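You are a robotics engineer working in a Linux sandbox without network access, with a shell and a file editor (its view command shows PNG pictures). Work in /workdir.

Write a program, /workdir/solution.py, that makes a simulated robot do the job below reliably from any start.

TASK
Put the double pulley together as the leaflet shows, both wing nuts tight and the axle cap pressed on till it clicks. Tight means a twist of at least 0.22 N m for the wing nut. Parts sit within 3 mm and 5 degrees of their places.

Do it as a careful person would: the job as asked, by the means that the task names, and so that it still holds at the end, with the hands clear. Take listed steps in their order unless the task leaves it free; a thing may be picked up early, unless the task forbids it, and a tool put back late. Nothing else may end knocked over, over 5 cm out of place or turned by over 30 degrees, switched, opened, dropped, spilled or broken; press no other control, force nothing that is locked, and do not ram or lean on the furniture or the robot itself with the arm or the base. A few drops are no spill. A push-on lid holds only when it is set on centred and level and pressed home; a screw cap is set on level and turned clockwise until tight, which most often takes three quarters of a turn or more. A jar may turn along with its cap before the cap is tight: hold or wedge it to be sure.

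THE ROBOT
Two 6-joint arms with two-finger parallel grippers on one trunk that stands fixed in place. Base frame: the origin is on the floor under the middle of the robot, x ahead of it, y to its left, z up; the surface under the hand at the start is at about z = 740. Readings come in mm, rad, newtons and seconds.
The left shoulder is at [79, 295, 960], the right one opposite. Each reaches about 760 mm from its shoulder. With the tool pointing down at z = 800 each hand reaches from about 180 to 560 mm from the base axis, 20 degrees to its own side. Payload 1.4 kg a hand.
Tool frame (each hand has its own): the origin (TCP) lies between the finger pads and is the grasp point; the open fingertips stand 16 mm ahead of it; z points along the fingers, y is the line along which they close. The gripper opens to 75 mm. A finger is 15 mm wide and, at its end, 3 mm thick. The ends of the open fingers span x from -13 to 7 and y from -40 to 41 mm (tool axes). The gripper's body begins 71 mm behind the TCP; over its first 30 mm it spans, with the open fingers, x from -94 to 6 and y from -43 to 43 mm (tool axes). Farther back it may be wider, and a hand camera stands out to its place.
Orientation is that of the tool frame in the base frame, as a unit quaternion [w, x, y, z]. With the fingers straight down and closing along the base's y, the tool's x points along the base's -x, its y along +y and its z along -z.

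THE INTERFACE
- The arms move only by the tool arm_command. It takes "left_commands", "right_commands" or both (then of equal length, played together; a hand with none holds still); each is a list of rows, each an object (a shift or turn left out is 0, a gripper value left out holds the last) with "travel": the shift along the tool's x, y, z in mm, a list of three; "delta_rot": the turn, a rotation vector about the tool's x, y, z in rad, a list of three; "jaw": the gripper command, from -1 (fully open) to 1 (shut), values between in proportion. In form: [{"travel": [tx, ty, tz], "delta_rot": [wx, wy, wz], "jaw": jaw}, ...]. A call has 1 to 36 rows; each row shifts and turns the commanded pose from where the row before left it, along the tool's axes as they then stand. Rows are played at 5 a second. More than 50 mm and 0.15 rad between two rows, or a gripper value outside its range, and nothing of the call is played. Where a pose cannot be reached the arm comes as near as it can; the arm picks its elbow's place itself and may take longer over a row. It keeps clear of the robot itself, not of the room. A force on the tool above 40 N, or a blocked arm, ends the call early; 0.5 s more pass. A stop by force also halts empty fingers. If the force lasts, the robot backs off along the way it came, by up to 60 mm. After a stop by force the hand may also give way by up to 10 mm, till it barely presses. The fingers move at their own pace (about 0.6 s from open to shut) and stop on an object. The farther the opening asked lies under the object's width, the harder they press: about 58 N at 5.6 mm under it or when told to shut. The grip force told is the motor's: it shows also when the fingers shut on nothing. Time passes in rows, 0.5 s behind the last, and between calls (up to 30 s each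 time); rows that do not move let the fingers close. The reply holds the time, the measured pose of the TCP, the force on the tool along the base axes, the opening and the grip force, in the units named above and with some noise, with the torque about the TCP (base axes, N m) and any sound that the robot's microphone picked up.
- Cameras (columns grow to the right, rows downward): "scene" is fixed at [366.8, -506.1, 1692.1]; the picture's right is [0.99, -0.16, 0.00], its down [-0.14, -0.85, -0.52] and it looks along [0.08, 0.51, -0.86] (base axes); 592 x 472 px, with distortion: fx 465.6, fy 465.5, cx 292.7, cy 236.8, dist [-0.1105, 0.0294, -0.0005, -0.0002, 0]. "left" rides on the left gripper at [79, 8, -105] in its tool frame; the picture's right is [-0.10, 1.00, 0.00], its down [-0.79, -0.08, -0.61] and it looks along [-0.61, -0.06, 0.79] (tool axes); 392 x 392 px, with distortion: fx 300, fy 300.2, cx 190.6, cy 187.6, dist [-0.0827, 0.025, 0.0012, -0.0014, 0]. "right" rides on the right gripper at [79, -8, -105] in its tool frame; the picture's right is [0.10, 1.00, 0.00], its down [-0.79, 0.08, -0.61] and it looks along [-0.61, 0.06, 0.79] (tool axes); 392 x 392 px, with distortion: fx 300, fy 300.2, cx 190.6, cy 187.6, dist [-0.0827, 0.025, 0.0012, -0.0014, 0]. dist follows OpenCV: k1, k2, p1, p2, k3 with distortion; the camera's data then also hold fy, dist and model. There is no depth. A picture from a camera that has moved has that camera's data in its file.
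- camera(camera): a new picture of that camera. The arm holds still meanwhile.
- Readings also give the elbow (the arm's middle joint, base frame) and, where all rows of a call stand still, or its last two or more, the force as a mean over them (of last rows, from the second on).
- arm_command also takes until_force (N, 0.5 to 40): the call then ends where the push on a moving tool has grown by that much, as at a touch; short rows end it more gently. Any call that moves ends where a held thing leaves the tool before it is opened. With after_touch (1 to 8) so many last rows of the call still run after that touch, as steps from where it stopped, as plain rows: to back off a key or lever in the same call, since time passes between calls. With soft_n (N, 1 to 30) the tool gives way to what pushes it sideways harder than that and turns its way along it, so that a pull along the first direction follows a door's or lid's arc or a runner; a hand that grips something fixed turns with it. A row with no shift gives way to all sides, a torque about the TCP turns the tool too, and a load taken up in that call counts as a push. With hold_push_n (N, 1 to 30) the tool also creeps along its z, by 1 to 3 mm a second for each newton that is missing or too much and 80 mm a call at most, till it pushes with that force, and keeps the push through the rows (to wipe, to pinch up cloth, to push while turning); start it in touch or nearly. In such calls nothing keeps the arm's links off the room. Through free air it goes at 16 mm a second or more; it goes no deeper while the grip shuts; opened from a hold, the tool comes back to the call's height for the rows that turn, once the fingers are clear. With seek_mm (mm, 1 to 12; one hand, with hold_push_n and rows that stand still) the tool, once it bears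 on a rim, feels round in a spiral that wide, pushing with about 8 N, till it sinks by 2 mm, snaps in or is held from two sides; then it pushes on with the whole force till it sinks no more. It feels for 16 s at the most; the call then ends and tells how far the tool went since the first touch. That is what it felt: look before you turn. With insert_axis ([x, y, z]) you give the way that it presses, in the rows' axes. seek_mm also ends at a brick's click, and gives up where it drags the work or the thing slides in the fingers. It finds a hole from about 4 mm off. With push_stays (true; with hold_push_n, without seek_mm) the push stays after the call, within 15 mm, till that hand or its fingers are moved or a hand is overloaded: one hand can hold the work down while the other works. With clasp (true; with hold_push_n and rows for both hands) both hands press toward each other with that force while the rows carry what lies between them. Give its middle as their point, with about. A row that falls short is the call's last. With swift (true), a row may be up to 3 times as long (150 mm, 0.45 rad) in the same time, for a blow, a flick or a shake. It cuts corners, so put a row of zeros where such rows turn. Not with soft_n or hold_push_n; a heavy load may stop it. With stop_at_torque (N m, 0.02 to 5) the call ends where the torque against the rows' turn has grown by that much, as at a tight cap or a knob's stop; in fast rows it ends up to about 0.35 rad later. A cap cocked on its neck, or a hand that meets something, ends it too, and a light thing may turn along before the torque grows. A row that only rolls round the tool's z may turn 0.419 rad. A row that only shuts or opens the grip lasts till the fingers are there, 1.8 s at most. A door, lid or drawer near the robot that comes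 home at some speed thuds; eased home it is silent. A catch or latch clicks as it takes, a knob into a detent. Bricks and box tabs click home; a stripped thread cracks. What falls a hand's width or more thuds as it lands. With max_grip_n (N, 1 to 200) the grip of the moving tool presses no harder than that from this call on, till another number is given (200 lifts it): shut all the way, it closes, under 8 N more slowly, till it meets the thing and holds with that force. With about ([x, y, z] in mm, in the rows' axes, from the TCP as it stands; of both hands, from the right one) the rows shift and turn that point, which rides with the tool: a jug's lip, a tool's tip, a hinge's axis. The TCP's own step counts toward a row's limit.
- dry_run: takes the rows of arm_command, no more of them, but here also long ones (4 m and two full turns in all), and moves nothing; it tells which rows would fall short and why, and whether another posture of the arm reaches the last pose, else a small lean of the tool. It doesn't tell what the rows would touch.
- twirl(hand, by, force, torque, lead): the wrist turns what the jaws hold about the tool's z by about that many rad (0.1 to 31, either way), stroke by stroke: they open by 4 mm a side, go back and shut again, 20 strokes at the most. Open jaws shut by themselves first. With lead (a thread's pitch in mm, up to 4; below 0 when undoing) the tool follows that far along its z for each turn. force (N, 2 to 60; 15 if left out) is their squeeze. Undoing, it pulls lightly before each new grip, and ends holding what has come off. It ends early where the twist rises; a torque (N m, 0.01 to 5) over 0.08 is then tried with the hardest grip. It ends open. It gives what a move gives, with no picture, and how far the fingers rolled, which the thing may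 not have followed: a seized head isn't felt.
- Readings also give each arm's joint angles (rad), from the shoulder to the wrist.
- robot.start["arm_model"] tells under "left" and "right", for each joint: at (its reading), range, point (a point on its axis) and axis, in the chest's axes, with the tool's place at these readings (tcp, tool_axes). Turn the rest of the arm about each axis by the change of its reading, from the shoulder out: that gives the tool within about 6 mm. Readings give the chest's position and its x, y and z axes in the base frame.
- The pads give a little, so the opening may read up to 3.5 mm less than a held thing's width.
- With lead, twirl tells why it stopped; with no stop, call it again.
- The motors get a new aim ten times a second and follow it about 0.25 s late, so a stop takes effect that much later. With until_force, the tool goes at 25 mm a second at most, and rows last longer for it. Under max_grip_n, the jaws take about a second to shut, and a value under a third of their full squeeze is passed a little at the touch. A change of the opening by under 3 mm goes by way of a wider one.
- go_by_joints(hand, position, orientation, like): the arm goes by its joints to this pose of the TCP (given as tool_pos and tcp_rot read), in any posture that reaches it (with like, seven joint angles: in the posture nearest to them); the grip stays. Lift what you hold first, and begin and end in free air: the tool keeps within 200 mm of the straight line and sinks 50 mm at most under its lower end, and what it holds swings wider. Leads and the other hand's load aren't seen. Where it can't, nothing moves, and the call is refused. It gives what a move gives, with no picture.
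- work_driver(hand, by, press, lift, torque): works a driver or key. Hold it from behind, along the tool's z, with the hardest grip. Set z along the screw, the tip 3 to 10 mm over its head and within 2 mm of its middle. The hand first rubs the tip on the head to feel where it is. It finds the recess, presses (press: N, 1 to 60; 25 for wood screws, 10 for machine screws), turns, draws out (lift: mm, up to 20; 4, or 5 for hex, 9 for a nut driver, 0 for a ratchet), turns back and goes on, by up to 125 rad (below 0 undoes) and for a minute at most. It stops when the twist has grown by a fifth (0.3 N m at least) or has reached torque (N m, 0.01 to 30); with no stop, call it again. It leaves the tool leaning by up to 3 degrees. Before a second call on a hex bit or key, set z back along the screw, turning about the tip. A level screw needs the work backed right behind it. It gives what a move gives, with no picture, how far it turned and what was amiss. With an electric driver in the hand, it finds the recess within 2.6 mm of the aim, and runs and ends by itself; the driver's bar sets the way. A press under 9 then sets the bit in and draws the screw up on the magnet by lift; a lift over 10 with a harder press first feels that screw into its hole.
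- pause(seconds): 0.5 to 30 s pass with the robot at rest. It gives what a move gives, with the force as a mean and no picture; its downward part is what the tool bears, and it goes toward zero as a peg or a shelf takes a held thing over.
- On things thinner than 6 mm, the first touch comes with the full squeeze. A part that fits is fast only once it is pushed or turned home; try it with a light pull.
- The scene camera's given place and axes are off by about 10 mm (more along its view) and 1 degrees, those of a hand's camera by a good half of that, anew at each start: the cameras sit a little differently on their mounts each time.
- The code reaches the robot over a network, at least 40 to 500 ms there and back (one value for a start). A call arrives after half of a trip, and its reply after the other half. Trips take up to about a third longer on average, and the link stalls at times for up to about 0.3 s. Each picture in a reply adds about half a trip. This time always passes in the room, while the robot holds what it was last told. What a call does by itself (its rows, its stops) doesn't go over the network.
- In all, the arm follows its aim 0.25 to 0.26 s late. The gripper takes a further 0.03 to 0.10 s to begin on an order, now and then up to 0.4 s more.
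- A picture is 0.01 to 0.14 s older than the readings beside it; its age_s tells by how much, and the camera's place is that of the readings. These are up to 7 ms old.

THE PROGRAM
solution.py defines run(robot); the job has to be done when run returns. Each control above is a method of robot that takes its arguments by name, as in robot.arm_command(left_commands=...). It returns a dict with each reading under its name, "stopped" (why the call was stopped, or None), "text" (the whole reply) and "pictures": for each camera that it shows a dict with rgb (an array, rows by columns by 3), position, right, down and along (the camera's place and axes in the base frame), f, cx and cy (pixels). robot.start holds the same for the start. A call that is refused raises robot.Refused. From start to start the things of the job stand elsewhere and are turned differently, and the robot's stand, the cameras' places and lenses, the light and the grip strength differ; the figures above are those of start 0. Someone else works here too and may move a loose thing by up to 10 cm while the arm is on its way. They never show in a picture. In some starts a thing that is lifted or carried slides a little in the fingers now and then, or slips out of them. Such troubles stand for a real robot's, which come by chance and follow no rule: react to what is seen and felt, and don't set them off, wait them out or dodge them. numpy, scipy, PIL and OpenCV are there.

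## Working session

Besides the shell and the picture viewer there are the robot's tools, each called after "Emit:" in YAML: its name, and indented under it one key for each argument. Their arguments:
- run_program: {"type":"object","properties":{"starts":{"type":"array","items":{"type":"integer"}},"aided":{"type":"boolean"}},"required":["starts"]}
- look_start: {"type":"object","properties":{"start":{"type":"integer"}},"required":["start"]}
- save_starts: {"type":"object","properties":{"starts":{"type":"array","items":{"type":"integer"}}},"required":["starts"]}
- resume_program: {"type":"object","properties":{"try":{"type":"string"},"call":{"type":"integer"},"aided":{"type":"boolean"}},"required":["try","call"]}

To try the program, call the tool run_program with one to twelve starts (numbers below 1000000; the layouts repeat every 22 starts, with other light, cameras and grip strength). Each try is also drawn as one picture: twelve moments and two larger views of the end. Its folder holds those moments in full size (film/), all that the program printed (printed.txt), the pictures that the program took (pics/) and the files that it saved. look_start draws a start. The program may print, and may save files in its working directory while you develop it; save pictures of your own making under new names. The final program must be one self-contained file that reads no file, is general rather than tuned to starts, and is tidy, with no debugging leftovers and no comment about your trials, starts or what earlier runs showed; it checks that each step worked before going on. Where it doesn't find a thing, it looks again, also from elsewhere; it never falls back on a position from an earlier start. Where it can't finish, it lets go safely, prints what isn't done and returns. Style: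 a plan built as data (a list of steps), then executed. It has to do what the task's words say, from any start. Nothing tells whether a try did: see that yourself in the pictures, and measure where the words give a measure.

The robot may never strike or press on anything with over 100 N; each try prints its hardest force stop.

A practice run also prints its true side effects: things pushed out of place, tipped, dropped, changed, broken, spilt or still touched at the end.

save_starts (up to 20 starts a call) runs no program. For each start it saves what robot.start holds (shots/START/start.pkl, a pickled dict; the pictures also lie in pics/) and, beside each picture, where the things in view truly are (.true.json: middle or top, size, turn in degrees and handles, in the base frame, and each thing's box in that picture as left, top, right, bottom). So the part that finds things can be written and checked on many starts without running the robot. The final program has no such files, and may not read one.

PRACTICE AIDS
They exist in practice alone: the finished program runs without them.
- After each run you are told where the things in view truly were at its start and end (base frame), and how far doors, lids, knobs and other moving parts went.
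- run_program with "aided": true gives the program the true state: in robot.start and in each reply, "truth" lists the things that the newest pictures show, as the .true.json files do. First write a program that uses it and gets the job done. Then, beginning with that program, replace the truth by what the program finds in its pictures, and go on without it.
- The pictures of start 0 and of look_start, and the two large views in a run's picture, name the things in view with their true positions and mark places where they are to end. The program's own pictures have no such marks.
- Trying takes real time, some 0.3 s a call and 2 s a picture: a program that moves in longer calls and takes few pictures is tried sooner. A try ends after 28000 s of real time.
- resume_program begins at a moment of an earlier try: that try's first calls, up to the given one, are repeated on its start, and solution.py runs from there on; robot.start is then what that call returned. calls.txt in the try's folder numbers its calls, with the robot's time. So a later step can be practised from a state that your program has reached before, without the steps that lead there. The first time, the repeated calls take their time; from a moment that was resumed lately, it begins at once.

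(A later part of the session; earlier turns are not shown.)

View /workdir/tmp/m2.png

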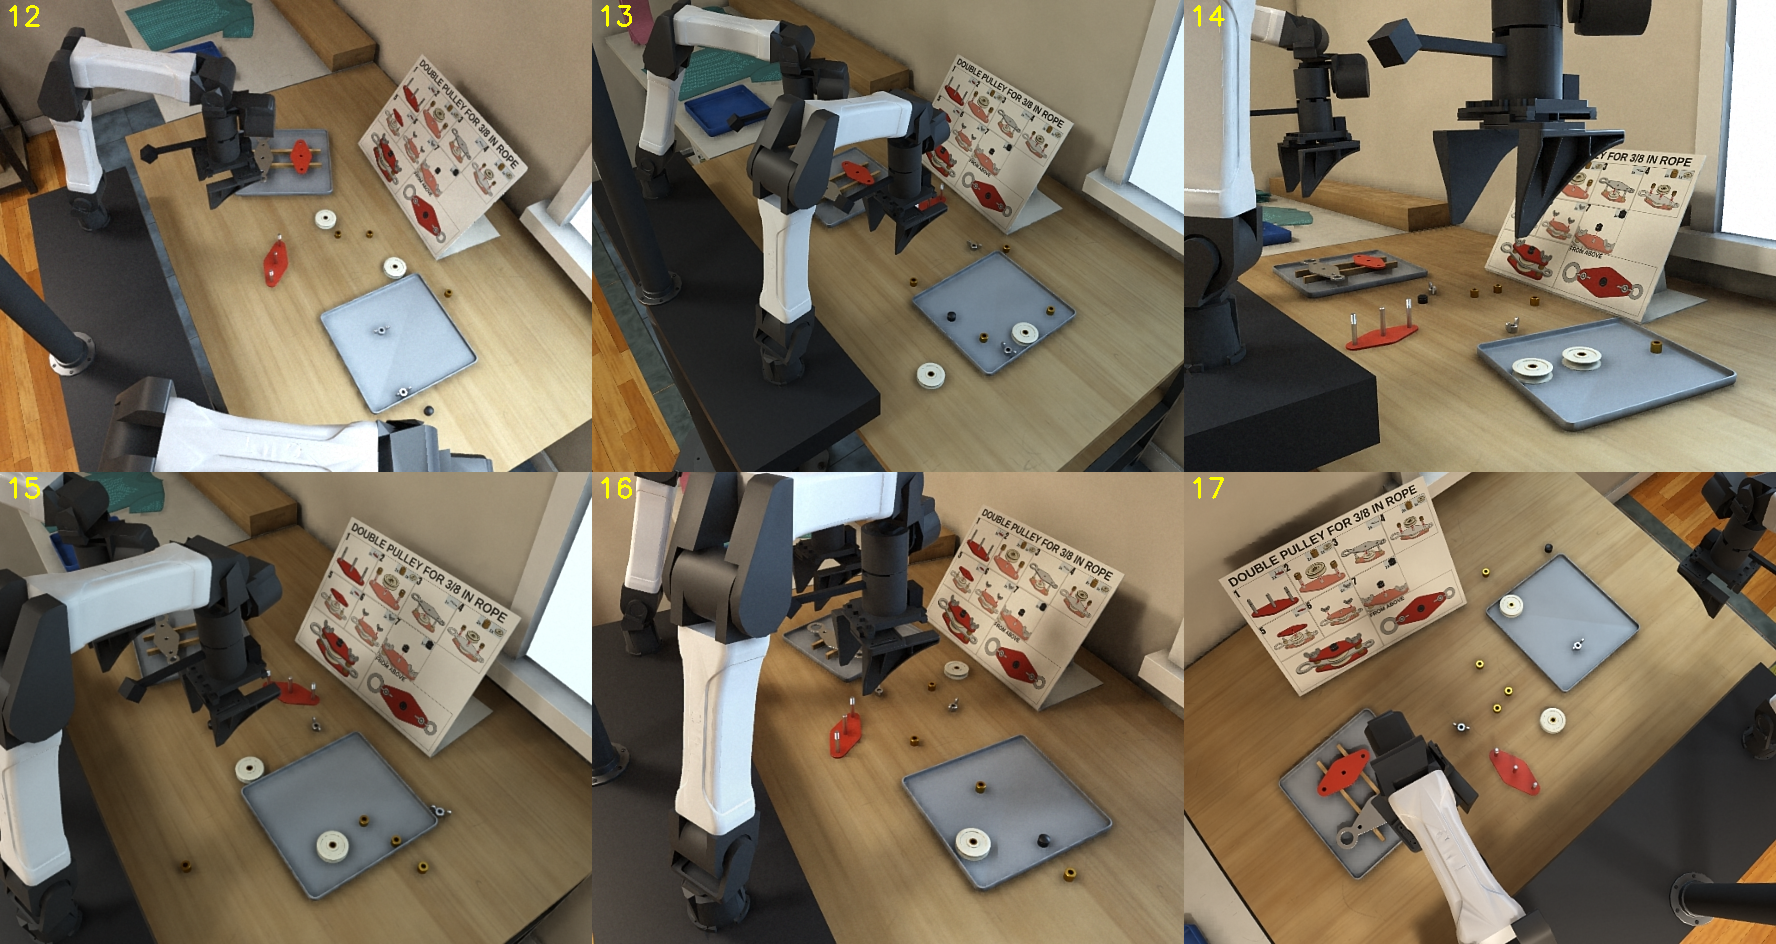

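View /workdir/tmp/m3.png

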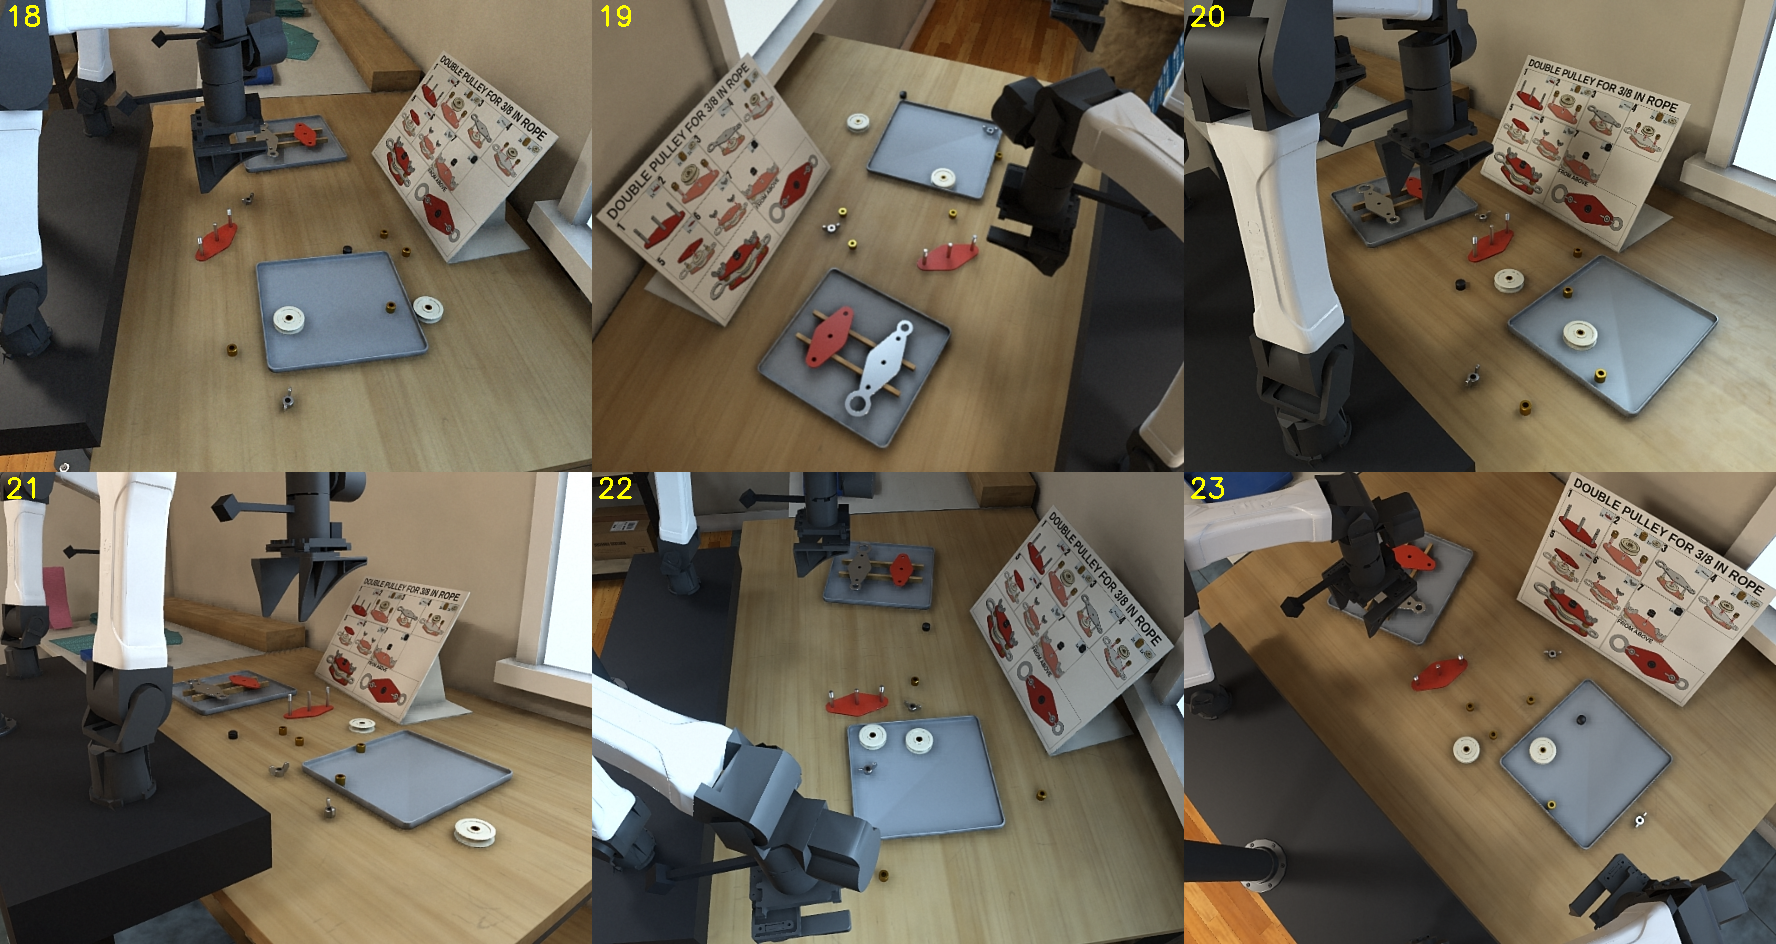

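```bash
cd /workdir; python3 -c "
import json
for i in range(40):
    T={}
    for c in ['scene','left','right']:
        for t in json.load(open(f'shots/{i}/pics/000_{c}.true.json'))['things']:
            T[(t['name'],tuple(t['centre']))]=t
    print(i,len(T))
    if i<24:
      for k in sorted(T):
        t=T[k]
        print('    ',t['name'],t['centre'],t['size'],t['yaw'],t['tilt'],t['foot_top_z'])
" | head -400
```

```text
0 14
     axle cap [585.0, 237.0, 747.0] [18.0, 18.0, 15.0] -179.0 0 [740.0, 755.0]
     brass spacer [403.0, -255.0, 751.0] [16.0, 16.0, 14.0] 84.0 0 [744.0, 758.0]
     brass spacer [429.0, -331.0, 747.0] [16.0, 16.0, 14.0] -45.0 0 [740.0, 754.0]
     brass spacer [536.0, 76.0, 747.0] [16.0, 16.0, 14.0] -2.0 0 [740.0, 754.0]
     brass spacer [727.0, -213.0, 747.0] [16.0, 16.0, 14.0] 64.0 0 [740.0, 754.0]
     cheek plate [552.0, 434.0, 760.0] [128.0, 59.0, 4.0] -102.0 0 [758.0, 762.0]
     eye plate [450.0, 457.0, 760.0] [191.0, 59.0, 4.0] -102.0 0 [758.0, 762.0]
     plate tray [503.0, 441.0, 749.0] [240.0, 260.0, 18.0] -102.0 0 [740.0, 758.0]
     pulley frame [412.0, 30.0, 766.0] [128.0, 59.0, 52.0] -177.0 0 [740.0, 792.0]
     pulley wheel [436.0, -58.0, 750.0] [52.0, 52.0, 13.0] -102.0 0 [744.0, 757.0]
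     pulley wheel [523.0, -76.0, 750.0] [52.0, 52.0, 13.0] 42.0 0 [744.0, 757.0]
     wheel tray [518.0, -147.0, 747.0] [240.0, 260.0, 14.0] -90.0 0 [740.0, 754.0]
     wing nut [420.0, -130.0, 754.0] [38.0, 16.0, 20.0] -161.0 0 [744.0, 764.0]
     wing nut [522.0, 9.0, 750.0] [38.0, 16.0, 20.0] -27.0 0 [740.0, 760.0]
1 14
     axle cap [570.0, -182.0, 751.0] [18.0, 18.0, 15.0] -141.0 0 [744.0, 759.0]
     brass spacer [404.0, -260.0, 751.0] [16.0, 16.0, 14.0] -174.0 0 [744.0, 758.0]
     brass spacer [420.0, -83.0, 747.0] [16.0, 16.0, 14.0] 114.0 0 [740.0, 754.0]
     brass spacer [426.0, -8.0, 747.0] [16.0, 16.0, 14.0] -149.0 0 [740.0, 754.0]
     brass spacer [526.0, -82.0, 747.0] [16.0, 16.0, 14.0] 0.0 0 [740.0, 754.0]
     cheek plate [566.0, 342.0, 760.0] [128.0, 59.0, 4.0] -69.0 0 [758.0, 762.0]
     eye plate [467.0, 305.0, 760.0] [191.0, 59.0, 4.0] -69.0 0 [758.0, 762.0]
     plate tray [520.0, 320.0, 749.0] [240.0, 260.0, 18.0] -69.0 0 [740.0, 758.0]
     pulley frame [430.0, 90.0, 766.0] [128.0, 59.0, 52.0] -16.0 0 [740.0, 792.0]
     pulley wheel [360.0, -68.0, 746.0] [52.0, 52.0, 13.0] 76.0 0 [740.0, 753.0]
     pulley wheel [468.0, -173.0, 750.0] [52.0, 52.0, 13.0] 87.0 0 [744.0, 757.0]
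     wheel tray [518.0, -247.0, 747.0] [240.0, 260.0, 14.0] -90.0 0 [740.0, 754.0]
     wing nut [507.0, -399.0, 750.0] [38.0, 16.0, 20.0] 8.0 0 [740.0, 760.0]
     wing nut [632.0, -40.0, 750.0] [38.0, 16.0, 20.0] -44.0 0 [740.0, 760.0]
2 13
     axle cap [559.0, -188.0, 751.0] [18.0, 18.0, 15.0] 16.0 0 [744.0, 759.0]
     brass spacer [333.0, -159.0, 747.0] [16.0, 16.0, 14.0] 28.0 0 [740.0, 754.0]
     brass spacer [522.0, 61.0, 747.0] [16.0, 16.0, 14.0] -158.0 0 [740.0, 754.0]
     brass spacer [621.0, -337.0, 747.0] [16.0, 16.0, 14.0] -112.0 0 [740.0, 754.0]
     brass spacer [629.0, 41.0, 747.0] [16.0, 16.0, 14.0] -95.0 0 [740.0, 754.0]
     cheek plate [539.0, 439.0, 760.0] [128.0, 59.0, 4.0] -92.0 0 [758.0, 762.0]
     eye plate [434.0, 444.0, 760.0] [191.0, 59.0, 4.0] -92.0 0 [758.0, 762.0]
     plate tray [489.0, 436.0, 749.0] [240.0, 260.0, 18.0] -92.0 0 [740.0, 758.0]
     pulley frame [390.0, 189.0, 766.0] [128.0, 59.0, 52.0] -81.0 0 [740.0, 792.0]
     pulley wheel [436.0, -231.0, 750.0] [52.0, 52.0, 13.0] -12.0 0 [744.0, 757.0]
     pulley wheel [475.0, -356.0, 746.0] [52.0, 52.0, 13.0] 119.0 0 [740.0, 753.0]
     wing nut [608.0, 105.0, 750.0] [38.0, 16.0, 20.0] -118.0 0 [740.0, 760.0]
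     wing nut [671.0, -72.0, 750.0] [38.0, 16.0, 20.0] -108.0 0 [740.0, 760.0]
3 14
     axle cap [616.0, -510.0, 747.0] [18.0, 18.0, 15.0] 4.0 0 [740.0, 755.0]
     brass spacer [373.0, -184.0, 747.0] [16.0, 16.0, 14.0] -9.0 0 [740.0, 754.0]
     brass spacer [462.0, -250.0, 751.0] [16.0, 16.0, 14.0] -96.0 0 [744.0, 758.0]
     brass spacer [565.0, -512.0, 747.0] [16.0, 16.0, 14.0] 127.0 0 [740.0, 754.0]
     brass spacer [678.0, -333.0, 747.0] [16.0, 16.0, 14.0] -179.0 0 [740.0, 754.0]
     cheek plate [538.0, 224.0, 760.0] [128.0, 59.0, 4.0] -79.0 0 [758.0, 762.0]
     eye plate [435.0, 205.0, 760.0] [191.0, 59.0, 4.0] -79.0 0 [758.0, 762.0]
     plate tray [490.0, 210.0, 749.0] [240.0, 260.0, 18.0] -79.0 0 [740.0, 758.0]
     pulley frame [449.0, -83.0, 766.0] [128.0, 59.0, 52.0] -1.0 0 [740.0, 792.0]
     pulley wheel [577.0, -412.0, 750.0] [52.0, 52.0, 13.0] 154.0 0 [744.0, 757.0]
     pulley wheel [585.0, -316.0, 750.0] [52.0, 52.0, 13.0] -71.0 0 [744.0, 757.0]
     wheel tray [516.0, -342.0, 747.0] [240.0, 260.0, 14.0] -89.0 0 [740.0, 754.0]
     wing nut [518.0, -169.0, 750.0] [38.0, 16.0, 20.0] 116.0 0 [740.0, 760.0]
     wing nut [665.0, 1.0, 750.0] [38.0, 16.0, 20.0] 60.0 0 [740.0, 760.0]
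4 14
     axle cap [400.0, -155.0, 751.0] [18.0, 18.0, 15.0] -104.0 0 [744.0, 759.0]
     brass spacer [299.0, -282.0, 747.0] [16.0, 16.0, 14.0] 57.0 0 [740.0, 754.0]
     brass spacer [485.0, -7.0, 747.0] [16.0, 16.0, 14.0] 20.0 0 [740.0, 754.0]
     brass spacer [555.0, -156.0, 751.0] [16.0, 16.0, 14.0] -10.0 0 [744.0, 758.0]
     brass spacer [561.0, -13.0, 747.0] [16.0, 16.0, 14.0] -53.0 0 [740.0, 754.0]
     cheek plate [573.0, 341.0, 760.0] [128.0, 59.0, 4.0] -77.0 0 [758.0, 762.0]
     eye plate [471.0, 319.0, 760.0] [191.0, 59.0, 4.0] -77.0 0 [758.0, 762.0]
     plate tray [525.0, 326.0, 749.0] [240.0, 260.0, 18.0] -77.0 0 [740.0, 758.0]
     pulley frame [425.0, 100.0, 766.0] [128.0, 59.0, 52.0] 36.0 0 [740.0, 792.0]
     pulley wheel [409.0, -417.0, 746.0] [52.0, 52.0, 13.0] -164.0 0 [740.0, 753.0]
     pulley wheel [592.0, -265.0, 750.0] [52.0, 52.0, 13.0] 165.0 0 [744.0, 757.0]
     wheel tray [518.0, -247.0, 747.0] [240.0, 260.0, 14.0] -90.0 0 [740.0, 754.0]
     wing nut [519.0, -95.0, 750.0] [38.0, 16.0, 20.0] 58.0 0 [740.0, 760.0]
     wing nut [629.0, -9.0, 750.0] [38.0, 16.0, 20.0] -64.0 0 [740.0, 760.0]
5 14
     axle cap [525.0, -316.0, 747.0] [18.0, 18.0, 15.0] -52.0 0 [740.0, 755.0]
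     brass spacer [235.0, -158.0, 747.0] [16.0, 16.0, 14.0] -31.0 0 [740.0, 754.0]
     brass spacer [539.0, -246.0, 751.0] [16.0, 16.0, 14.0] 13.0 0 [744.0, 758.0]
     brass spacer [645.0, 8.0, 747.0] [16.0, 16.0, 14.0] 102.0 0 [740.0, 754.0]
     brass spacer [678.0, -139.0, 747.0] [16.0, 16.0, 14.0] -64.0 0 [740.0, 754.0]
     cheek plate [535.0, 404.0, 760.0] [128.0, 59.0, 4.0] -78.0 0 [758.0, 762.0]
     eye plate [432.0, 383.0, 760.0] [191.0, 59.0, 4.0] -78.0 0 [758.0, 762.0]
     plate tray [487.0, 389.0, 749.0] [240.0, 260.0, 18.0] -78.0 0 [740.0, 758.0]
     pulley frame [357.0, 177.0, 766.0] [128.0, 59.0, 52.0] -5.0 0 [740.0, 792.0]
     pulley wheel [481.0, 73.0, 746.0] [52.0, 52.0, 13.0] 120.0 0 [740.0, 753.0]
     pulley wheel [643.0, 194.0, 746.0] [52.0, 52.0, 13.0] -97.0 0 [740.0, 753.0]
     wheel tray [518.0, -147.0, 747.0] [240.0, 260.0, 14.0] -90.0 0 [740.0, 754.0]
     wing nut [334.0, 14.0, 750.0] [38.0, 16.0, 20.0] 49.0 0 [740.0, 760.0]
     wing nut [465.0, -160.0, 754.0] [38.0, 16.0, 20.0] 106.0 0 [744.0, 764.0]
6 14
     axle cap [696.0, -256.0, 747.0] [18.0, 18.0, 15.0] 81.0 0 [740.0, 755.0]
     brass spacer [482.0, -407.0, 747.0] [16.0, 16.0, 14.0] -122.0 0 [740.0, 754.0]
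     brass spacer [640.0, 73.0, 747.0] [16.0, 16.0, 14.0] 71.0 0 [740.0, 754.0]
     brass spacer [649.0, 27.0, 747.0] [16.0, 16.0, 14.0] -43.0 0 [740.0, 754.0]
     brass spacer [684.0, -167.0, 747.0] [16.0, 16.0, 14.0] 0.0 0 [740.0, 754.0]
     cheek plate [558.0, 383.0, 760.0] [128.0, 59.0, 4.0] -92.0 0 [758.0, 762.0]
     eye plate [453.0, 388.0, 760.0] [191.0, 59.0, 4.0] -92.0 0 [758.0, 762.0]
     plate tray [508.0, 381.0, 749.0] [240.0, 260.0, 18.0] -92.0 0 [740.0, 758.0]
     pulley frame [529.0, 136.0, 766.0] [128.0, 59.0, 52.0] -19.0 0 [740.0, 792.0]
     pulley wheel [410.0, 33.0, 746.0] [52.0, 52.0, 13.0] 35.0 0 [740.0, 753.0]
     pulley wheel [586.0, -205.0, 750.0] [52.0, 52.0, 13.0] 91.0 0 [744.0, 757.0]
     wheel tray [498.0, -215.0, 747.0] [240.0, 260.0, 14.0] -87.0 0 [740.0, 754.0]
     wing nut [359.0, 212.0, 750.0] [38.0, 16.0, 20.0] -170.0 0 [740.0, 760.0]
     wing nut [441.0, -60.0, 750.0] [38.0, 16.0, 20.0] -175.0 0 [740.0, 760.0]
7 13
     axle cap [297.0, -114.0, 747.0] [18.0, 18.0, 15.0] 160.0 0 [740.0, 755.0]
     brass spacer [430.0, -91.0, 747.0] [16.0, 16.0, 14.0] -18.0 0 [740.0, 754.0]
     brass spacer [523.0, -184.0, 751.0] [16.0, 16.0, 14.0] 112.0 0 [744.0, 758.0]
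     brass spacer [556.0, -300.0, 751.0] [16.0, 16.0, 14.0] -63.0 0 [744.0, 758.0]
     brass spacer [590.0, -365.0, 747.0] [16.0, 16.0, 14.0] 84.0 0 [740.0, 754.0]
     cheek plate [591.0, 380.0, 760.0] [128.0, 59.0, 4.0] -91.0 0 [758.0, 762.0]
     eye plate [486.0, 383.0, 760.0] [191.0, 59.0, 4.0] -91.0 0 [758.0, 762.0]
     plate tray [541.0, 376.0, 749.0] [240.0, 260.0, 18.0] -91.0 0 [740.0, 758.0]
     pulley frame [417.0, 60.0, 766.0] [128.0, 59.0, 52.0] 143.0 0 [740.0, 792.0]
     pulley wheel [638.0, -247.0, 750.0] [52.0, 52.0, 13.0] 180.0 0 [744.0, 757.0]
     pulley wheel [642.0, 130.0, 746.0] [52.0, 52.0, 13.0] 177.0 0 [740.0, 753.0]
     wing nut [448.0, -361.0, 750.0] [38.0, 16.0, 20.0] -38.0 0 [740.0, 760.0]
     wing nut [653.0, -389.0, 750.0] [38.0, 16.0, 20.0] 112.0 0 [740.0, 760.0]
8 14
     axle cap [429.0, -327.0, 751.0] [18.0, 18.0, 15.0] -128.0 0 [744.0, 759.0]
     brass spacer [328.0, 20.0, 747.0] [16.0, 16.0, 14.0] 29.0 0 [740.0, 754.0]
     brass spacer [502.0, 3.0, 747.0] [16.0, 16.0, 14.0] 69.0 0 [740.0, 754.0]
     brass spacer [510.0, -81.0, 747.0] [16.0, 16.0, 14.0] -130.0 0 [740.0, 754.0]
     brass spacer [512.0, -242.0, 751.0] [16.0, 16.0, 14.0] -40.0 0 [744.0, 758.0]
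     cheek plate [548.0, 334.0, 760.0] [128.0, 59.0, 4.0] -76.0 0 [758.0, 762.0]
     eye plate [446.0, 309.0, 760.0] [191.0, 59.0, 4.0] -76.0 0 [758.0, 762.0]
     plate tray [501.0, 318.0, 749.0] [240.0, 260.0, 18.0] -76.0 0 [740.0, 758.0]
     pulley frame [417.0, 67.0, 766.0] [128.0, 59.0, 52.0] 76.0 0 [740.0, 792.0]
     pulley wheel [344.0, -112.0, 746.0] [52.0, 52.0, 13.0] 167.0 0 [740.0, 753.0]
     pulley wheel [617.0, -347.0, 750.0] [52.0, 52.0, 13.0] 134.0 0 [744.0, 757.0]
     wheel tray [537.0, -285.0, 747.0] [240.0, 260.0, 14.0] -82.0 0 [740.0, 754.0]
     wing nut [332.0, -240.0, 750.0] [38.0, 16.0, 20.0] -115.0 0 [740.0, 760.0]
     wing nut [518.0, 61.0, 750.0] [38.0, 16.0, 20.0] 168.0 0 [740.0, 760.0]
9 14
     axle cap [399.0, -277.0, 752.0] [18.0, 18.0, 15.0] -22.0 2 [744.0, 760.0]
     brass spacer [469.0, 21.0, 747.0] [16.0, 16.0, 14.0] -141.0 0 [740.0, 754.0]
     brass spacer [488.0, -426.0, 747.0] [16.0, 16.0, 14.0] 7.0 0 [740.0, 754.0]
     brass spacer [574.0, -61.0, 747.0] [16.0, 16.0, 14.0] -165.0 0 [740.0, 754.0]
     brass spacer [638.0, -89.0, 747.0] [16.0, 16.0, 14.0] 83.0 0 [740.0, 754.0]
     cheek plate [542.0, 289.0, 760.0] [128.0, 59.0, 4.0] -96.0 0 [758.0, 762.0]
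     eye plate [438.0, 301.0, 760.0] [191.0, 59.0, 4.0] -96.0 0 [758.0, 762.0]
     plate tray [492.0, 290.0, 749.0] [240.0, 260.0, 18.0] -96.0 0 [740.0, 758.0]
     pulley frame [611.0, 23.0, 766.0] [128.0, 59.0, 52.0] -172.0 0 [740.0, 792.0]
     pulley wheel [285.0, -292.0, 746.0] [52.0, 52.0, 13.0] -5.0 0 [740.0, 753.0]
     pulley wheel [476.0, -112.0, 746.0] [52.0, 52.0, 13.0] -108.0 0 [740.0, 753.0]
     wheel tray [518.0, -297.0, 747.0] [240.0, 260.0, 14.0] -90.0 0 [740.0, 754.0]
     wing nut [258.0, -227.0, 750.0] [38.0, 16.0, 20.0] 5.0 0 [740.0, 760.0]
     wing nut [623.0, -230.0, 754.0] [38.0, 16.0, 20.0] -121.0 0 [744.0, 764.0]
10 14
     axle cap [411.0, -529.0, 747.0] [18.0, 18.0, 15.0] -48.0 0 [740.0, 755.0]
     brass spacer [406.0, -312.0, 751.0] [16.0, 16.0, 14.0] 68.0 0 [744.0, 758.0]
     brass spacer [563.0, -177.0, 747.0] [16.0, 16.0, 14.0] 157.0 0 [740.0, 754.0]
     brass spacer [627.0, -182.0, 747.0] [16.0, 16.0, 14.0] -86.0 0 [740.0, 754.0]
     brass spacer [704.0, -475.0, 747.0] [16.0, 16.0, 14.0] 147.0 0 [740.0, 754.0]
     cheek plate [561.0, 195.0, 760.0] [128.0, 59.0, 4.0] -104.0 0 [758.0, 762.0]
     eye plate [460.0, 222.0, 760.0] [191.0, 59.0, 4.0] -104.0 0 [758.0, 762.0]
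     plate tray [512.0, 203.0, 749.0] [240.0, 260.0, 18.0] -104.0 0 [740.0, 758.0]
     pulley frame [613.0, -49.0, 766.0] [128.0, 59.0, 52.0] 54.0 0 [740.0, 792.0]
     pulley wheel [350.0, -198.0, 746.0] [52.0, 52.0, 13.0] -4.0 0 [740.0, 753.0]
     pulley wheel [446.0, -186.0, 746.0] [52.0, 52.0, 13.0] 16.0 0 [740.0, 753.0]
     wheel tray [518.0, -347.0, 747.0] [240.0, 260.0, 14.0] -90.0 0 [740.0, 754.0]
     wing nut [431.0, -40.0, 750.0] [38.0, 16.0, 20.0] 113.0 0 [740.0, 760.0]
     wing nut [489.0, -46.0, 750.0] [38.0, 16.0, 20.0] 148.0 0 [740.0, 760.0]
11 14
     axle cap [556.0, -175.0, 747.0] [18.0, 18.0, 15.0] -80.0 0 [740.0, 755.0]
     brass spacer [333.0, -125.0, 747.0] [16.0, 16.0, 14.0] 134.0 0 [740.0, 754.0]
     brass spacer [412.0, -434.0, 751.0] [16.0, 16.0, 14.0] 104.0 0 [744.0, 758.0]
     brass spacer [484.0, -152.0, 747.0] [16.0, 16.0, 14.0] -55.0 0 [740.0, 754.0]
     brass spacer [537.0, -116.0, 747.0] [16.0, 16.0, 14.0] -107.0 0 [740.0, 754.0]
     cheek plate [539.0, 230.0, 760.0] [128.0, 59.0, 4.0] -84.0 0 [758.0, 762.0]
     eye plate [435.0, 221.0, 760.0] [191.0, 59.0, 4.0] -84.0 0 [758.0, 762.0]
     plate tray [490.0, 221.0, 749.0] [240.0, 260.0, 18.0] -84.0 0 [740.0, 758.0]
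     pulley frame [655.0, -128.0, 766.0] [128.0, 59.0, 52.0] 97.0 0 [740.0, 792.0]
     pulley wheel [499.0, -268.0, 750.0] [52.0, 52.0, 13.0] -49.0 0 [744.0, 757.0]
     pulley wheel [563.0, -26.0, 746.0] [52.0, 52.0, 13.0] 5.0 0 [740.0, 753.0]
     wheel tray [503.0, -354.0, 747.0] [240.0, 260.0, 14.0] -88.0 0 [740.0, 754.0]
     wing nut [406.0, -102.0, 750.0] [38.0, 16.0, 20.0] 83.0 0 [740.0, 760.0]
     wing nut [409.0, -214.0, 750.0] [38.0, 16.0, 20.0] -25.0 0 [740.0, 760.0]
12 13
     axle cap [543.0, -357.0, 747.0] [18.0, 18.0, 15.0] 68.0 0 [740.0, 755.0]
     brass spacer [444.0, -350.0, 747.0] [16.0, 16.0, 14.0] -27.0 0 [740.0, 754.0]
     brass spacer [580.0, 98.0, 747.0] [16.0, 16.0, 14.0] -78.0 0 [740.0, 754.0]
     brass spacer [652.0, 66.0, 747.0] [16.0, 16.0, 14.0] -160.0 0 [740.0, 754.0]
     brass spacer [732.0, -155.0, 747.0] [16.0, 16.0, 14.0] -143.0 0 [740.0, 754.0]
     cheek plate [607.0, 364.0, 760.0] [128.0, 59.0, 4.0] -114.0 0 [758.0, 762.0]
     eye plate [512.0, 408.0, 760.0] [191.0, 59.0, 4.0] -114.0 0 [758.0, 762.0]
     plate tray [560.0, 380.0, 749.0] [240.0, 260.0, 18.0] -114.0 0 [740.0, 758.0]
     pulley frame [410.0, 89.0, 766.0] [128.0, 59.0, 52.0] 55.0 0 [740.0, 792.0]
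     pulley wheel [574.0, 152.0, 746.0] [52.0, 52.0, 13.0] 90.0 0 [740.0, 753.0]
     pulley wheel [656.0, -43.0, 746.0] [52.0, 52.0, 13.0] 81.0 0 [740.0, 753.0]
     wing nut [515.0, -303.0, 754.0] [38.0, 16.0, 20.0] -180.0 0 [744.0, 764.0]
     wing nut [544.0, -168.0, 754.0] [38.0, 16.0, 20.0] 174.0 0 [744.0, 764.0]
13 14
     axle cap [429.0, -315.0, 751.0] [18.0, 18.0, 15.0] 68.0 0 [744.0, 759.0]
     brass spacer [428.0, -190.0, 747.0] [16.0, 16.0, 14.0] 141.0 0 [740.0, 754.0]
     brass spacer [444.0, -395.0, 751.0] [16.0, 16.0, 14.0] 35.0 0 [744.0, 758.0]
     brass spacer [606.0, -427.0, 751.0] [16.0, 16.0, 14.0] 139.0 0 [744.0, 758.0]
     brass spacer [670.0, -234.0, 747.0] [16.0, 16.0, 14.0] -101.0 0 [740.0, 754.0]
     cheek plate [549.0, 202.0, 760.0] [128.0, 59.0, 4.0] -88.0 0 [758.0, 762.0]
     eye plate [444.0, 199.0, 760.0] [191.0, 59.0, 4.0] -88.0 0 [758.0, 762.0]
     plate tray [499.0, 196.0, 749.0] [240.0, 260.0, 18.0] -88.0 0 [740.0, 758.0]
     pulley frame [621.0, -10.0, 766.0] [128.0, 59.0, 52.0] 12.0 0 [740.0, 792.0]
     pulley wheel [304.0, -400.0, 746.0] [52.0, 52.0, 13.0] 45.0 0 [740.0, 753.0]
     pulley wheel [517.0, -438.0, 750.0] [52.0, 52.0, 13.0] -78.0 0 [744.0, 757.0]
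     wheel tray [518.0, -347.0, 747.0] [240.0, 260.0, 14.0] -90.0 0 [740.0, 754.0]
     wing nut [460.0, -447.0, 754.0] [38.0, 16.0, 20.0] -86.0 2 [744.0, 765.0]
     wing nut [613.0, -184.0, 750.0] [38.0, 16.0, 20.0] 116.0 0 [740.0, 760.0]
14 14
     axle cap [499.0, -9.0, 747.0] [18.0, 18.0, 15.0] -21.0 0 [740.0, 755.0]
     brass spacer [591.0, -44.0, 747.0] [16.0, 16.0, 14.0] 26.0 0 [740.0, 754.0]
     brass spacer [617.0, -416.0, 751.0] [16.0, 16.0, 14.0] -99.0 0 [744.0, 758.0]
     brass spacer [642.0, -150.0, 747.0] [16.0, 16.0, 14.0] -81.0 0 [740.0, 754.0]
     brass spacer [642.0, -52.0, 747.0] [16.0, 16.0, 14.0] -51.0 0 [740.0, 754.0]
     cheek plate [535.0, 248.0, 760.0] [128.0, 59.0, 4.0] -94.0 0 [758.0, 762.0]
     eye plate [430.0, 256.0, 760.0] [191.0, 59.0, 4.0] -94.0 0 [758.0, 762.0]
     plate tray [484.0, 247.0, 749.0] [240.0, 260.0, 18.0] -94.0 0 [740.0, 758.0]
     pulley frame [357.0, -109.0, 766.0] [128.0, 59.0, 52.0] -176.0 0 [740.0, 792.0]
     pulley wheel [433.0, -352.0, 750.0] [52.0, 52.0, 13.0] -96.0 0 [744.0, 757.0]
     pulley wheel [509.0, -370.0, 750.0] [52.0, 52.0, 13.0] -50.0 0 [744.0, 757.0]
     wheel tray [520.0, -392.0, 747.0] [240.0, 260.0, 14.0] -105.0 0 [740.0, 754.0]
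     wing nut [524.0, -218.0, 750.0] [38.0, 16.0, 20.0] -164.0 0 [740.0, 760.0]
     wing nut [542.0, 20.0, 750.0] [38.0, 16.0, 20.0] -110.0 0 [740.0, 760.0]
15 13
     axle cap [415.0, -12.0, 747.0] [18.0, 18.0, 15.0] 180.0 0 [740.0, 755.0]
     brass spacer [247.0, -261.0, 747.0] [16.0, 16.0, 14.0] -130.0 0 [740.0, 754.0]
     brass spacer [539.0, -345.0, 751.0] [16.0, 16.0, 14.0] -101.0 0 [744.0, 758.0]
     brass spacer [561.0, -404.0, 751.0] [16.0, 16.0, 14.0] -130.0 0 [744.0, 758.0]
     brass spacer [570.0, -464.0, 747.0] [16.0, 16.0, 14.0] -59.0 0 [740.0, 754.0]
     eye plate [434.0, 270.0, 760.0] [191.0, 59.0, 4.0] -101.0 0 [758.0, 762.0]
     plate tray [487.0, 254.0, 749.0] [240.0, 260.0, 18.0] -101.0 0 [740.0, 758.0]
     pulley frame [594.0, -17.0, 766.0] [128.0, 59.0, 52.0] -55.0 0 [740.0, 792.0]
     pulley wheel [426.0, -147.0, 746.0] [52.0, 52.0, 13.0] -171.0 0 [740.0, 753.0]
     pulley wheel [467.0, -356.0, 750.0] [52.0, 52.0, 13.0] 63.0 0 [744.0, 757.0]
     wheel tray [518.0, -297.0, 747.0] [240.0, 260.0, 14.0] -90.0 0 [740.0, 754.0]
     wing nut [586.0, -125.0, 750.0] [38.0, 16.0, 20.0] -101.0 0 [740.0, 760.0]
     wing nut [662.0, -401.0, 750.0] [38.0, 16.0, 20.0] -55.0 0 [740.0, 760.0]
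16 14
     axle cap [526.0, -338.0, 751.0] [18.0, 18.0, 15.0] 30.0 0 [744.0, 759.0]
     brass spacer [460.0, -52.0, 747.0] [16.0, 16.0, 14.0] -34.0 0 [740.0, 754.0]
     brass spacer [501.0, -203.0, 751.0] [16.0, 16.0, 14.0] -53.0 0 [744.0, 758.0]
     brass spacer [523.0, -403.0, 747.0] [16.0, 16.0, 14.0] -10.0 0 [740.0, 754.0]
     brass spacer [573.0, 77.0, 747.0] [16.0, 16.0, 14.0] -84.0 0 [740.0, 754.0]
     cheek plate [558.0, 336.0, 760.0] [128.0, 59.0, 4.0] -73.0 0 [758.0, 762.0]
     eye plate [457.0, 307.0, 760.0] [191.0, 59.0, 4.0] -73.0 0 [758.0, 762.0]
     plate tray [512.0, 318.0, 749.0] [240.0, 260.0, 18.0] -73.0 0 [740.0, 758.0]
     pulley frame [356.0, 24.0, 766.0] [128.0, 59.0, 52.0] -130.0 0 [740.0, 792.0]
     pulley wheel [425.0, -294.0, 750.0] [52.0, 52.0, 13.0] 26.0 0 [744.0, 757.0]
     pulley wheel [651.0, 105.0, 746.0] [52.0, 52.0, 13.0] -160.0 0 [740.0, 753.0]
     wheel tray [518.0, -247.0, 747.0] [240.0, 260.0, 14.0] -90.0 0 [740.0, 754.0]
     wing nut [467.0, 109.0, 750.0] [38.0, 16.0, 20.0] -114.0 0 [740.0, 760.0]
     wing nut [576.0, 1.0, 750.0] [38.0, 16.0, 20.0] 29.0 0 [740.0, 760.0]
17 14
     axle cap [676.0, -355.0, 747.0] [18.0, 18.0, 15.0] -163.0 0 [740.0, 755.0]
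     brass spacer [458.0, 2.0, 747.0] [16.0, 16.0, 14.0] -44.0 0 [740.0, 754.0]
     brass spacer [471.0, -42.0, 747.0] [16.0, 16.0, 14.0] 133.0 0 [740.0, 754.0]
     brass spacer [556.0, -36.0, 747.0] [16.0, 16.0, 14.0] -102.0 0 [740.0, 754.0]
     brass spacer [721.0, -197.0, 747.0] [16.0, 16.0, 14.0] -108.0 0 [740.0, 754.0]
     cheek plate [555.0, 325.0, 760.0] [128.0, 59.0, 4.0] -88.0 0 [758.0, 762.0]
     eye plate [450.0, 323.0, 760.0] [191.0, 59.0, 4.0] -88.0 0 [758.0, 762.0]
     plate tray [505.0, 319.0, 749.0] [240.0, 260.0, 18.0] -88.0 0 [740.0, 758.0]
     pulley frame [336.0, 63.0, 766.0] [128.0, 59.0, 52.0] 6.0 0 [740.0, 792.0]
     pulley wheel [363.0, -69.0, 746.0] [52.0, 52.0, 13.0] 159.0 0 [740.0, 753.0]
     pulley wheel [617.0, -182.0, 750.0] [52.0, 52.0, 13.0] 54.0 0 [744.0, 757.0]
     wheel tray [518.0, -247.0, 747.0] [240.0, 260.0, 14.0] -90.0 0 [740.0, 754.0]
     wing nut [450.0, -225.0, 754.0] [38.0, 16.0, 20.0] 91.0 0 [744.0, 764.0]
     wing nut [476.0, 84.0, 750.0] [38.0, 16.0, 20.0] -147.0 0 [740.0, 760.0]
18 14
     axle cap [571.0, -60.0, 747.0] [18.0, 18.0, 15.0] 9.0 0 [740.0, 755.0]
     brass spacer [335.0, -268.0, 747.0] [16.0, 16.0, 14.0] -29.0 0 [740.0, 754.0]
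     brass spacer [611.0, -219.0, 751.0] [16.0, 16.0, 14.0] -73.0 0 [744.0, 758.0]
     brass spacer [657.0, -22.0, 747.0] [16.0, 16.0, 14.0] 42.0 0 [740.0, 754.0]
     brass spacer [685.0, -81.0, 747.0] [16.0, 16.0, 14.0] -77.0 0 [740.0, 754.0]
     cheek plate [559.0, 391.0, 760.0] [128.0, 59.0, 4.0] -84.0 0 [758.0, 762.0]
     eye plate [455.0, 382.0, 760.0] [191.0, 59.0, 4.0] -84.0 0 [758.0, 762.0]
     plate tray [510.0, 382.0, 749.0] [240.0, 260.0, 18.0] -84.0 0 [740.0, 758.0]
     pulley frame [317.0, 7.0, 766.0] [128.0, 59.0, 52.0] 54.0 0 [740.0, 792.0]
     pulley wheel [433.0, -222.0, 750.0] [52.0, 52.0, 13.0] -166.0 0 [744.0, 757.0]
     pulley wheel [676.0, -230.0, 746.0] [52.0, 52.0, 13.0] -51.0 0 [740.0, 753.0]
     wheel tray [518.0, -197.0, 747.0] [240.0, 260.0, 14.0] -90.0 0 [740.0, 754.0]
     wing nut [389.0, 131.0, 750.0] [38.0, 16.0, 20.0] 44.0 0 [740.0, 760.0]
     wing nut [411.0, -371.0, 750.0] [38.0, 16.0, 20.0] -111.0 0 [740.0, 760.0]
19 14
     axle cap [647.0, -441.0, 747.0] [18.0, 18.0, 15.0] 129.0 0 [740.0, 755.0]
     brass spacer [379.0, -315.0, 747.0] [16.0, 16.0, 14.0] 162.0 0 [740.0, 754.0]
     brass spacer [435.0, -125.0, 747.0] [16.0, 16.0, 14.0] -158.0 0 [740.0, 754.0]
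     brass spacer [603.0, 12.0, 747.0] [16.0, 16.0, 14.0] 11.0 0 [740.0, 754.0]
     brass spacer [650.0, -54.0, 747.0] [16.0, 16.0, 14.0] -66.0 0 [740.0, 754.0]
     cheek plate [567.0, 210.0, 760.0] [128.0, 59.0, 4.0] -101.0 0 [758.0, 762.0]
     eye plate [464.0, 232.0, 760.0] [191.0, 59.0, 4.0] -101.0 0 [758.0, 762.0]
     plate tray [517.0, 216.0, 749.0] [240.0, 260.0, 18.0] -101.0 0 [740.0, 758.0]
     pulley frame [417.0, -25.0, 766.0] [128.0, 59.0, 52.0] -143.0 0 [740.0, 792.0]
     pulley wheel [479.0, -206.0, 750.0] [52.0, 52.0, 13.0] -114.0 0 [744.0, 757.0]
     pulley wheel [716.0, -312.0, 746.0] [52.0, 52.0, 13.0] 27.0 0 [740.0, 753.0]
     wheel tray [518.0, -297.0, 747.0] [240.0, 260.0, 14.0] -90.0 0 [740.0, 754.0]
     wing nut [415.0, -382.0, 754.0] [38.0, 16.0, 20.0] -172.0 0 [744.0, 764.0]
     wing nut [657.0, -10.0, 750.0] [38.0, 16.0, 20.0] -149.0 0 [740.0, 760.0]
20 14
     axle cap [400.0, -120.0, 747.0] [18.0, 18.0, 15.0] 164.0 0 [740.0, 755.0]
     brass spacer [303.0, -373.0, 747.0] [16.0, 16.0, 14.0] -178.0 0 [740.0, 754.0]
     brass spacer [418.0, -410.0, 751.0] [16.0, 16.0, 14.0] -113.0 0 [744.0, 758.0]
     brass spacer [519.0, -264.0, 751.0] [16.0, 16.0, 14.0] 161.0 0 [744.0, 758.0]
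     brass spacer [623.0, -202.0, 747.0] [16.0, 16.0, 14.0] 35.0 0 [740.0, 754.0]
     cheek plate [532.0, 179.0, 760.0] [128.0, 59.0, 4.0] -99.0 0 [758.0, 762.0]
     eye plate [429.0, 196.0, 760.0] [191.0, 59.0, 4.0] -99.0 0 [758.0, 762.0]
     plate tray [482.0, 183.0, 749.0] [240.0, 260.0, 18.0] -99.0 0 [740.0, 758.0]
     pulley frame [524.0, -67.0, 766.0] [128.0, 59.0, 52.0] -171.0 0 [740.0, 792.0]
     pulley wheel [458.0, -340.0, 750.0] [52.0, 52.0, 13.0] 169.0 0 [744.0, 757.0]
     pulley wheel [471.0, -170.0, 746.0] [52.0, 52.0, 13.0] -43.0 0 [740.0, 753.0]
     wheel tray [522.0, -360.0, 747.0] [240.0, 260.0, 14.0] -89.0 0 [740.0, 754.0]
     wing nut [283.0, -288.0, 750.0] [38.0, 16.0, 20.0] 20.0 0 [740.0, 760.0]
     wing nut [571.0, 11.0, 750.0] [38.0, 16.0, 20.0] 159.0 0 [740.0, 760.0]
21 15
     axle cap [372.0, 15.0, 747.0] [18.0, 18.0, 15.0] -82.0 0 [740.0, 755.0]
     blue tray [413.0, 783.0, 755.0] [210.0, 210.0, 30.0] -90.0 0 [740.0, 770.0]
     brass spacer [406.0, -261.0, 751.0] [16.0, 16.0, 14.0] 13.0 0 [744.0, 758.0]
     brass spacer [455.0, -90.0, 747.0] [16.0, 16.0, 14.0] 76.0 0 [740.0, 754.0]
     brass spacer [461.0, -27.0, 747.0] [16.0, 16.0, 14.0] 26.0 0 [740.0, 754.0]
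     brass spacer [518.0, -189.0, 751.0] [16.0, 16.0, 14.0] 176.0 0 [744.0, 758.0]
     cheek plate [559.0, 282.0, 760.0] [128.0, 59.0, 4.0] -90.0 0 [758.0, 762.0]
     eye plate [454.0, 283.0, 760.0] [191.0, 59.0, 4.0] -90.0 0 [758.0, 762.0]
     plate tray [509.0, 278.0, 749.0] [240.0, 260.0, 18.0] -90.0 0 [740.0, 758.0]
     pulley frame [580.0, 42.0, 766.0] [128.0, 59.0, 52.0] 177.0 0 [740.0, 792.0]
     pulley wheel [452.0, -479.0, 746.0] [52.0, 52.0, 13.0] 55.0 0 [740.0, 753.0]
     pulley wheel [605.0, -100.0, 746.0] [52.0, 52.0, 13.0] 89.0 0 [740.0, 753.0]
     wheel tray [518.0, -297.0, 747.0] [240.0, 260.0, 14.0] -90.0 0 [740.0, 754.0]
     wing nut [336.0, -320.0, 750.0] [38.0, 16.0, 20.0] -117.0 0 [740.0, 760.0]
     wing nut [352.0, -172.0, 750.0] [38.0, 16.0, 20.0] 175.0 0 [740.0, 760.0]
22 14
     axle cap [585.0, 237.0, 747.0] [18.0, 18.0, 15.0] -179.0 0 [740.0, 755.0]
     brass spacer [403.0, -255.0, 751.0] [16.0, 16.0, 14.0] 84.0 0 [744.0, 758.0]
     brass spacer [429.0, -331.0, 747.0] [16.0, 16.0, 14.0] -45.0 0 [740.0, 754.0]
     brass spacer [536.0, 76.0, 747.0] [16.0, 16.0, 14.0] -2.0 0 [740.0, 754.0]
     brass spacer [727.0, -213.0, 747.0] [16.0, 16.0, 14.0] 64.0 0 [740.0, 754.0]
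     cheek plate [552.0, 434.0, 760.0] [128.0, 59.0, 4.0] -102.0 0 [758.0, 762.0]
     eye plate [450.0, 457.0, 760.0] [191.0, 59.0, 4.0] -102.0 0 [758.0, 762.0]
     plate tray [503.0, 441.0, 749.0] [240.0, 260.0, 18.0] -102.0 0 [740.0, 758.0]
     pulley frame [412.0, 30.0, 766.0] [128.0, 59.0, 52.0] -177.0 0 [740.0, 792.0]
     pulley wheel [436.0, -58.0, 750.0] [52.0, 52.0, 13.0] -102.0 0 [744.0, 757.0]
     pulley wheel [523.0, -76.0, 750.0] [52.0, 52.0, 13.0] 42.0 0 [744.0, 757.0]
     wheel tray [518.0, -147.0, 747.0] [240.0, 260.0, 14.0] -90.0 0 [740.0, 754.0]
     wing nut [420.0, -130.0, 754.0] [38.0, 16.0, 20.0] -161.0 0 [744.0, 764.0]
     wing nut [522.0, 9.0, 750.0] [38.0, 16.0, 20.0] -27.0 0 [740.0, 760.0]
23 14
     axle cap [570.0, -182.0, 751.0] [18.0, 18.0, 15.0] -141.0 0 [744.0, 759.0]
     brass spacer [404.0, -260.0, 751.0] [16.0, 16.0, 14.0] -174.0 0 [744.0, 758.0]
     brass spacer [420.0, -83.0, 747.0] [16.0, 16.0, 14.0] 114.0 0 [740.0, 754.0]
     brass spacer [426.0, -8.0, 747.0] [16.0, 16.0, 14.0] -149.0 0 [740.0, 754.0]
     brass spacer [526.0, -82.0, 747.0] [16.0, 16.0, 14.0] 0.0 0 [740.0, 754.0]
     cheek plate [566.0, 342.0, 760.0] [128.0, 59.0, 4.0] -69.0 0 [758.0, 762.0]
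     eye plate [467.0, 305.0, 760.0] [191.0, 59.0, 4.0] -69.0 0 [758.0, 762.0]
     plate tray [520.0, 320.0, 749.0] [240.0, 260.0, 18.0] -69.0 0 [740.0, 758.0]
     pulley frame [430.0, 90.0, 766.0] [128.0, 59.0, 52.0] -16.0 0 [740.0, 792.0]
     pulley wheel [360.0, -68.0, 746.0] [52.0, 52.0, 13.0] 76.0 0 [740.0, 753.0]
     pulley wheel [468.0, -173.0, 750.0] [52.0, 52.0, 13.0] 87.0 0 [744.0, 757.0]
     wheel tray [518.0, -247.0, 747.0] [240.0, 260.0, 14.0] -90.0 0 [740.0, 754.0]
     wing nut [507.0, -399.0, 750.0] [38.0, 16.0, 20.0] 8.0 0 [740.0, 760.0]
     wing nut [632.0, -40.0, 750.0] [38.0, 16.0, 20.0] -44.0 0 [740.0, 760.0]
24 14
25 14
26 14
27 14
28 14
29 13
30 14
31 13
32 14
33 14
34 14
35 14
36 14
37 14
38 14
39 14
```

```bash
cd /workdir; python3 -c "
import pickle, numpy as np, cv2
from PIL import Image
s=pickle.load(open('shots/1/start.pkl','rb'))
im=s['pictures']['scene']['rgb']
src=np.float32([[343,14],[557,86],[489,213],[309,147]])
dst=np.float32([[0,0],[1400,0],[1400,1000],[0,1000]])
H=cv2.getPerspectiveTransform(src,dst)
Image.fromarray(cv2.warpPerspective(im,H,(1400,1000),flags=cv2.INTER_CUBIC)).save('tmp/leaf.png')
"
```

```text
(no output)
```

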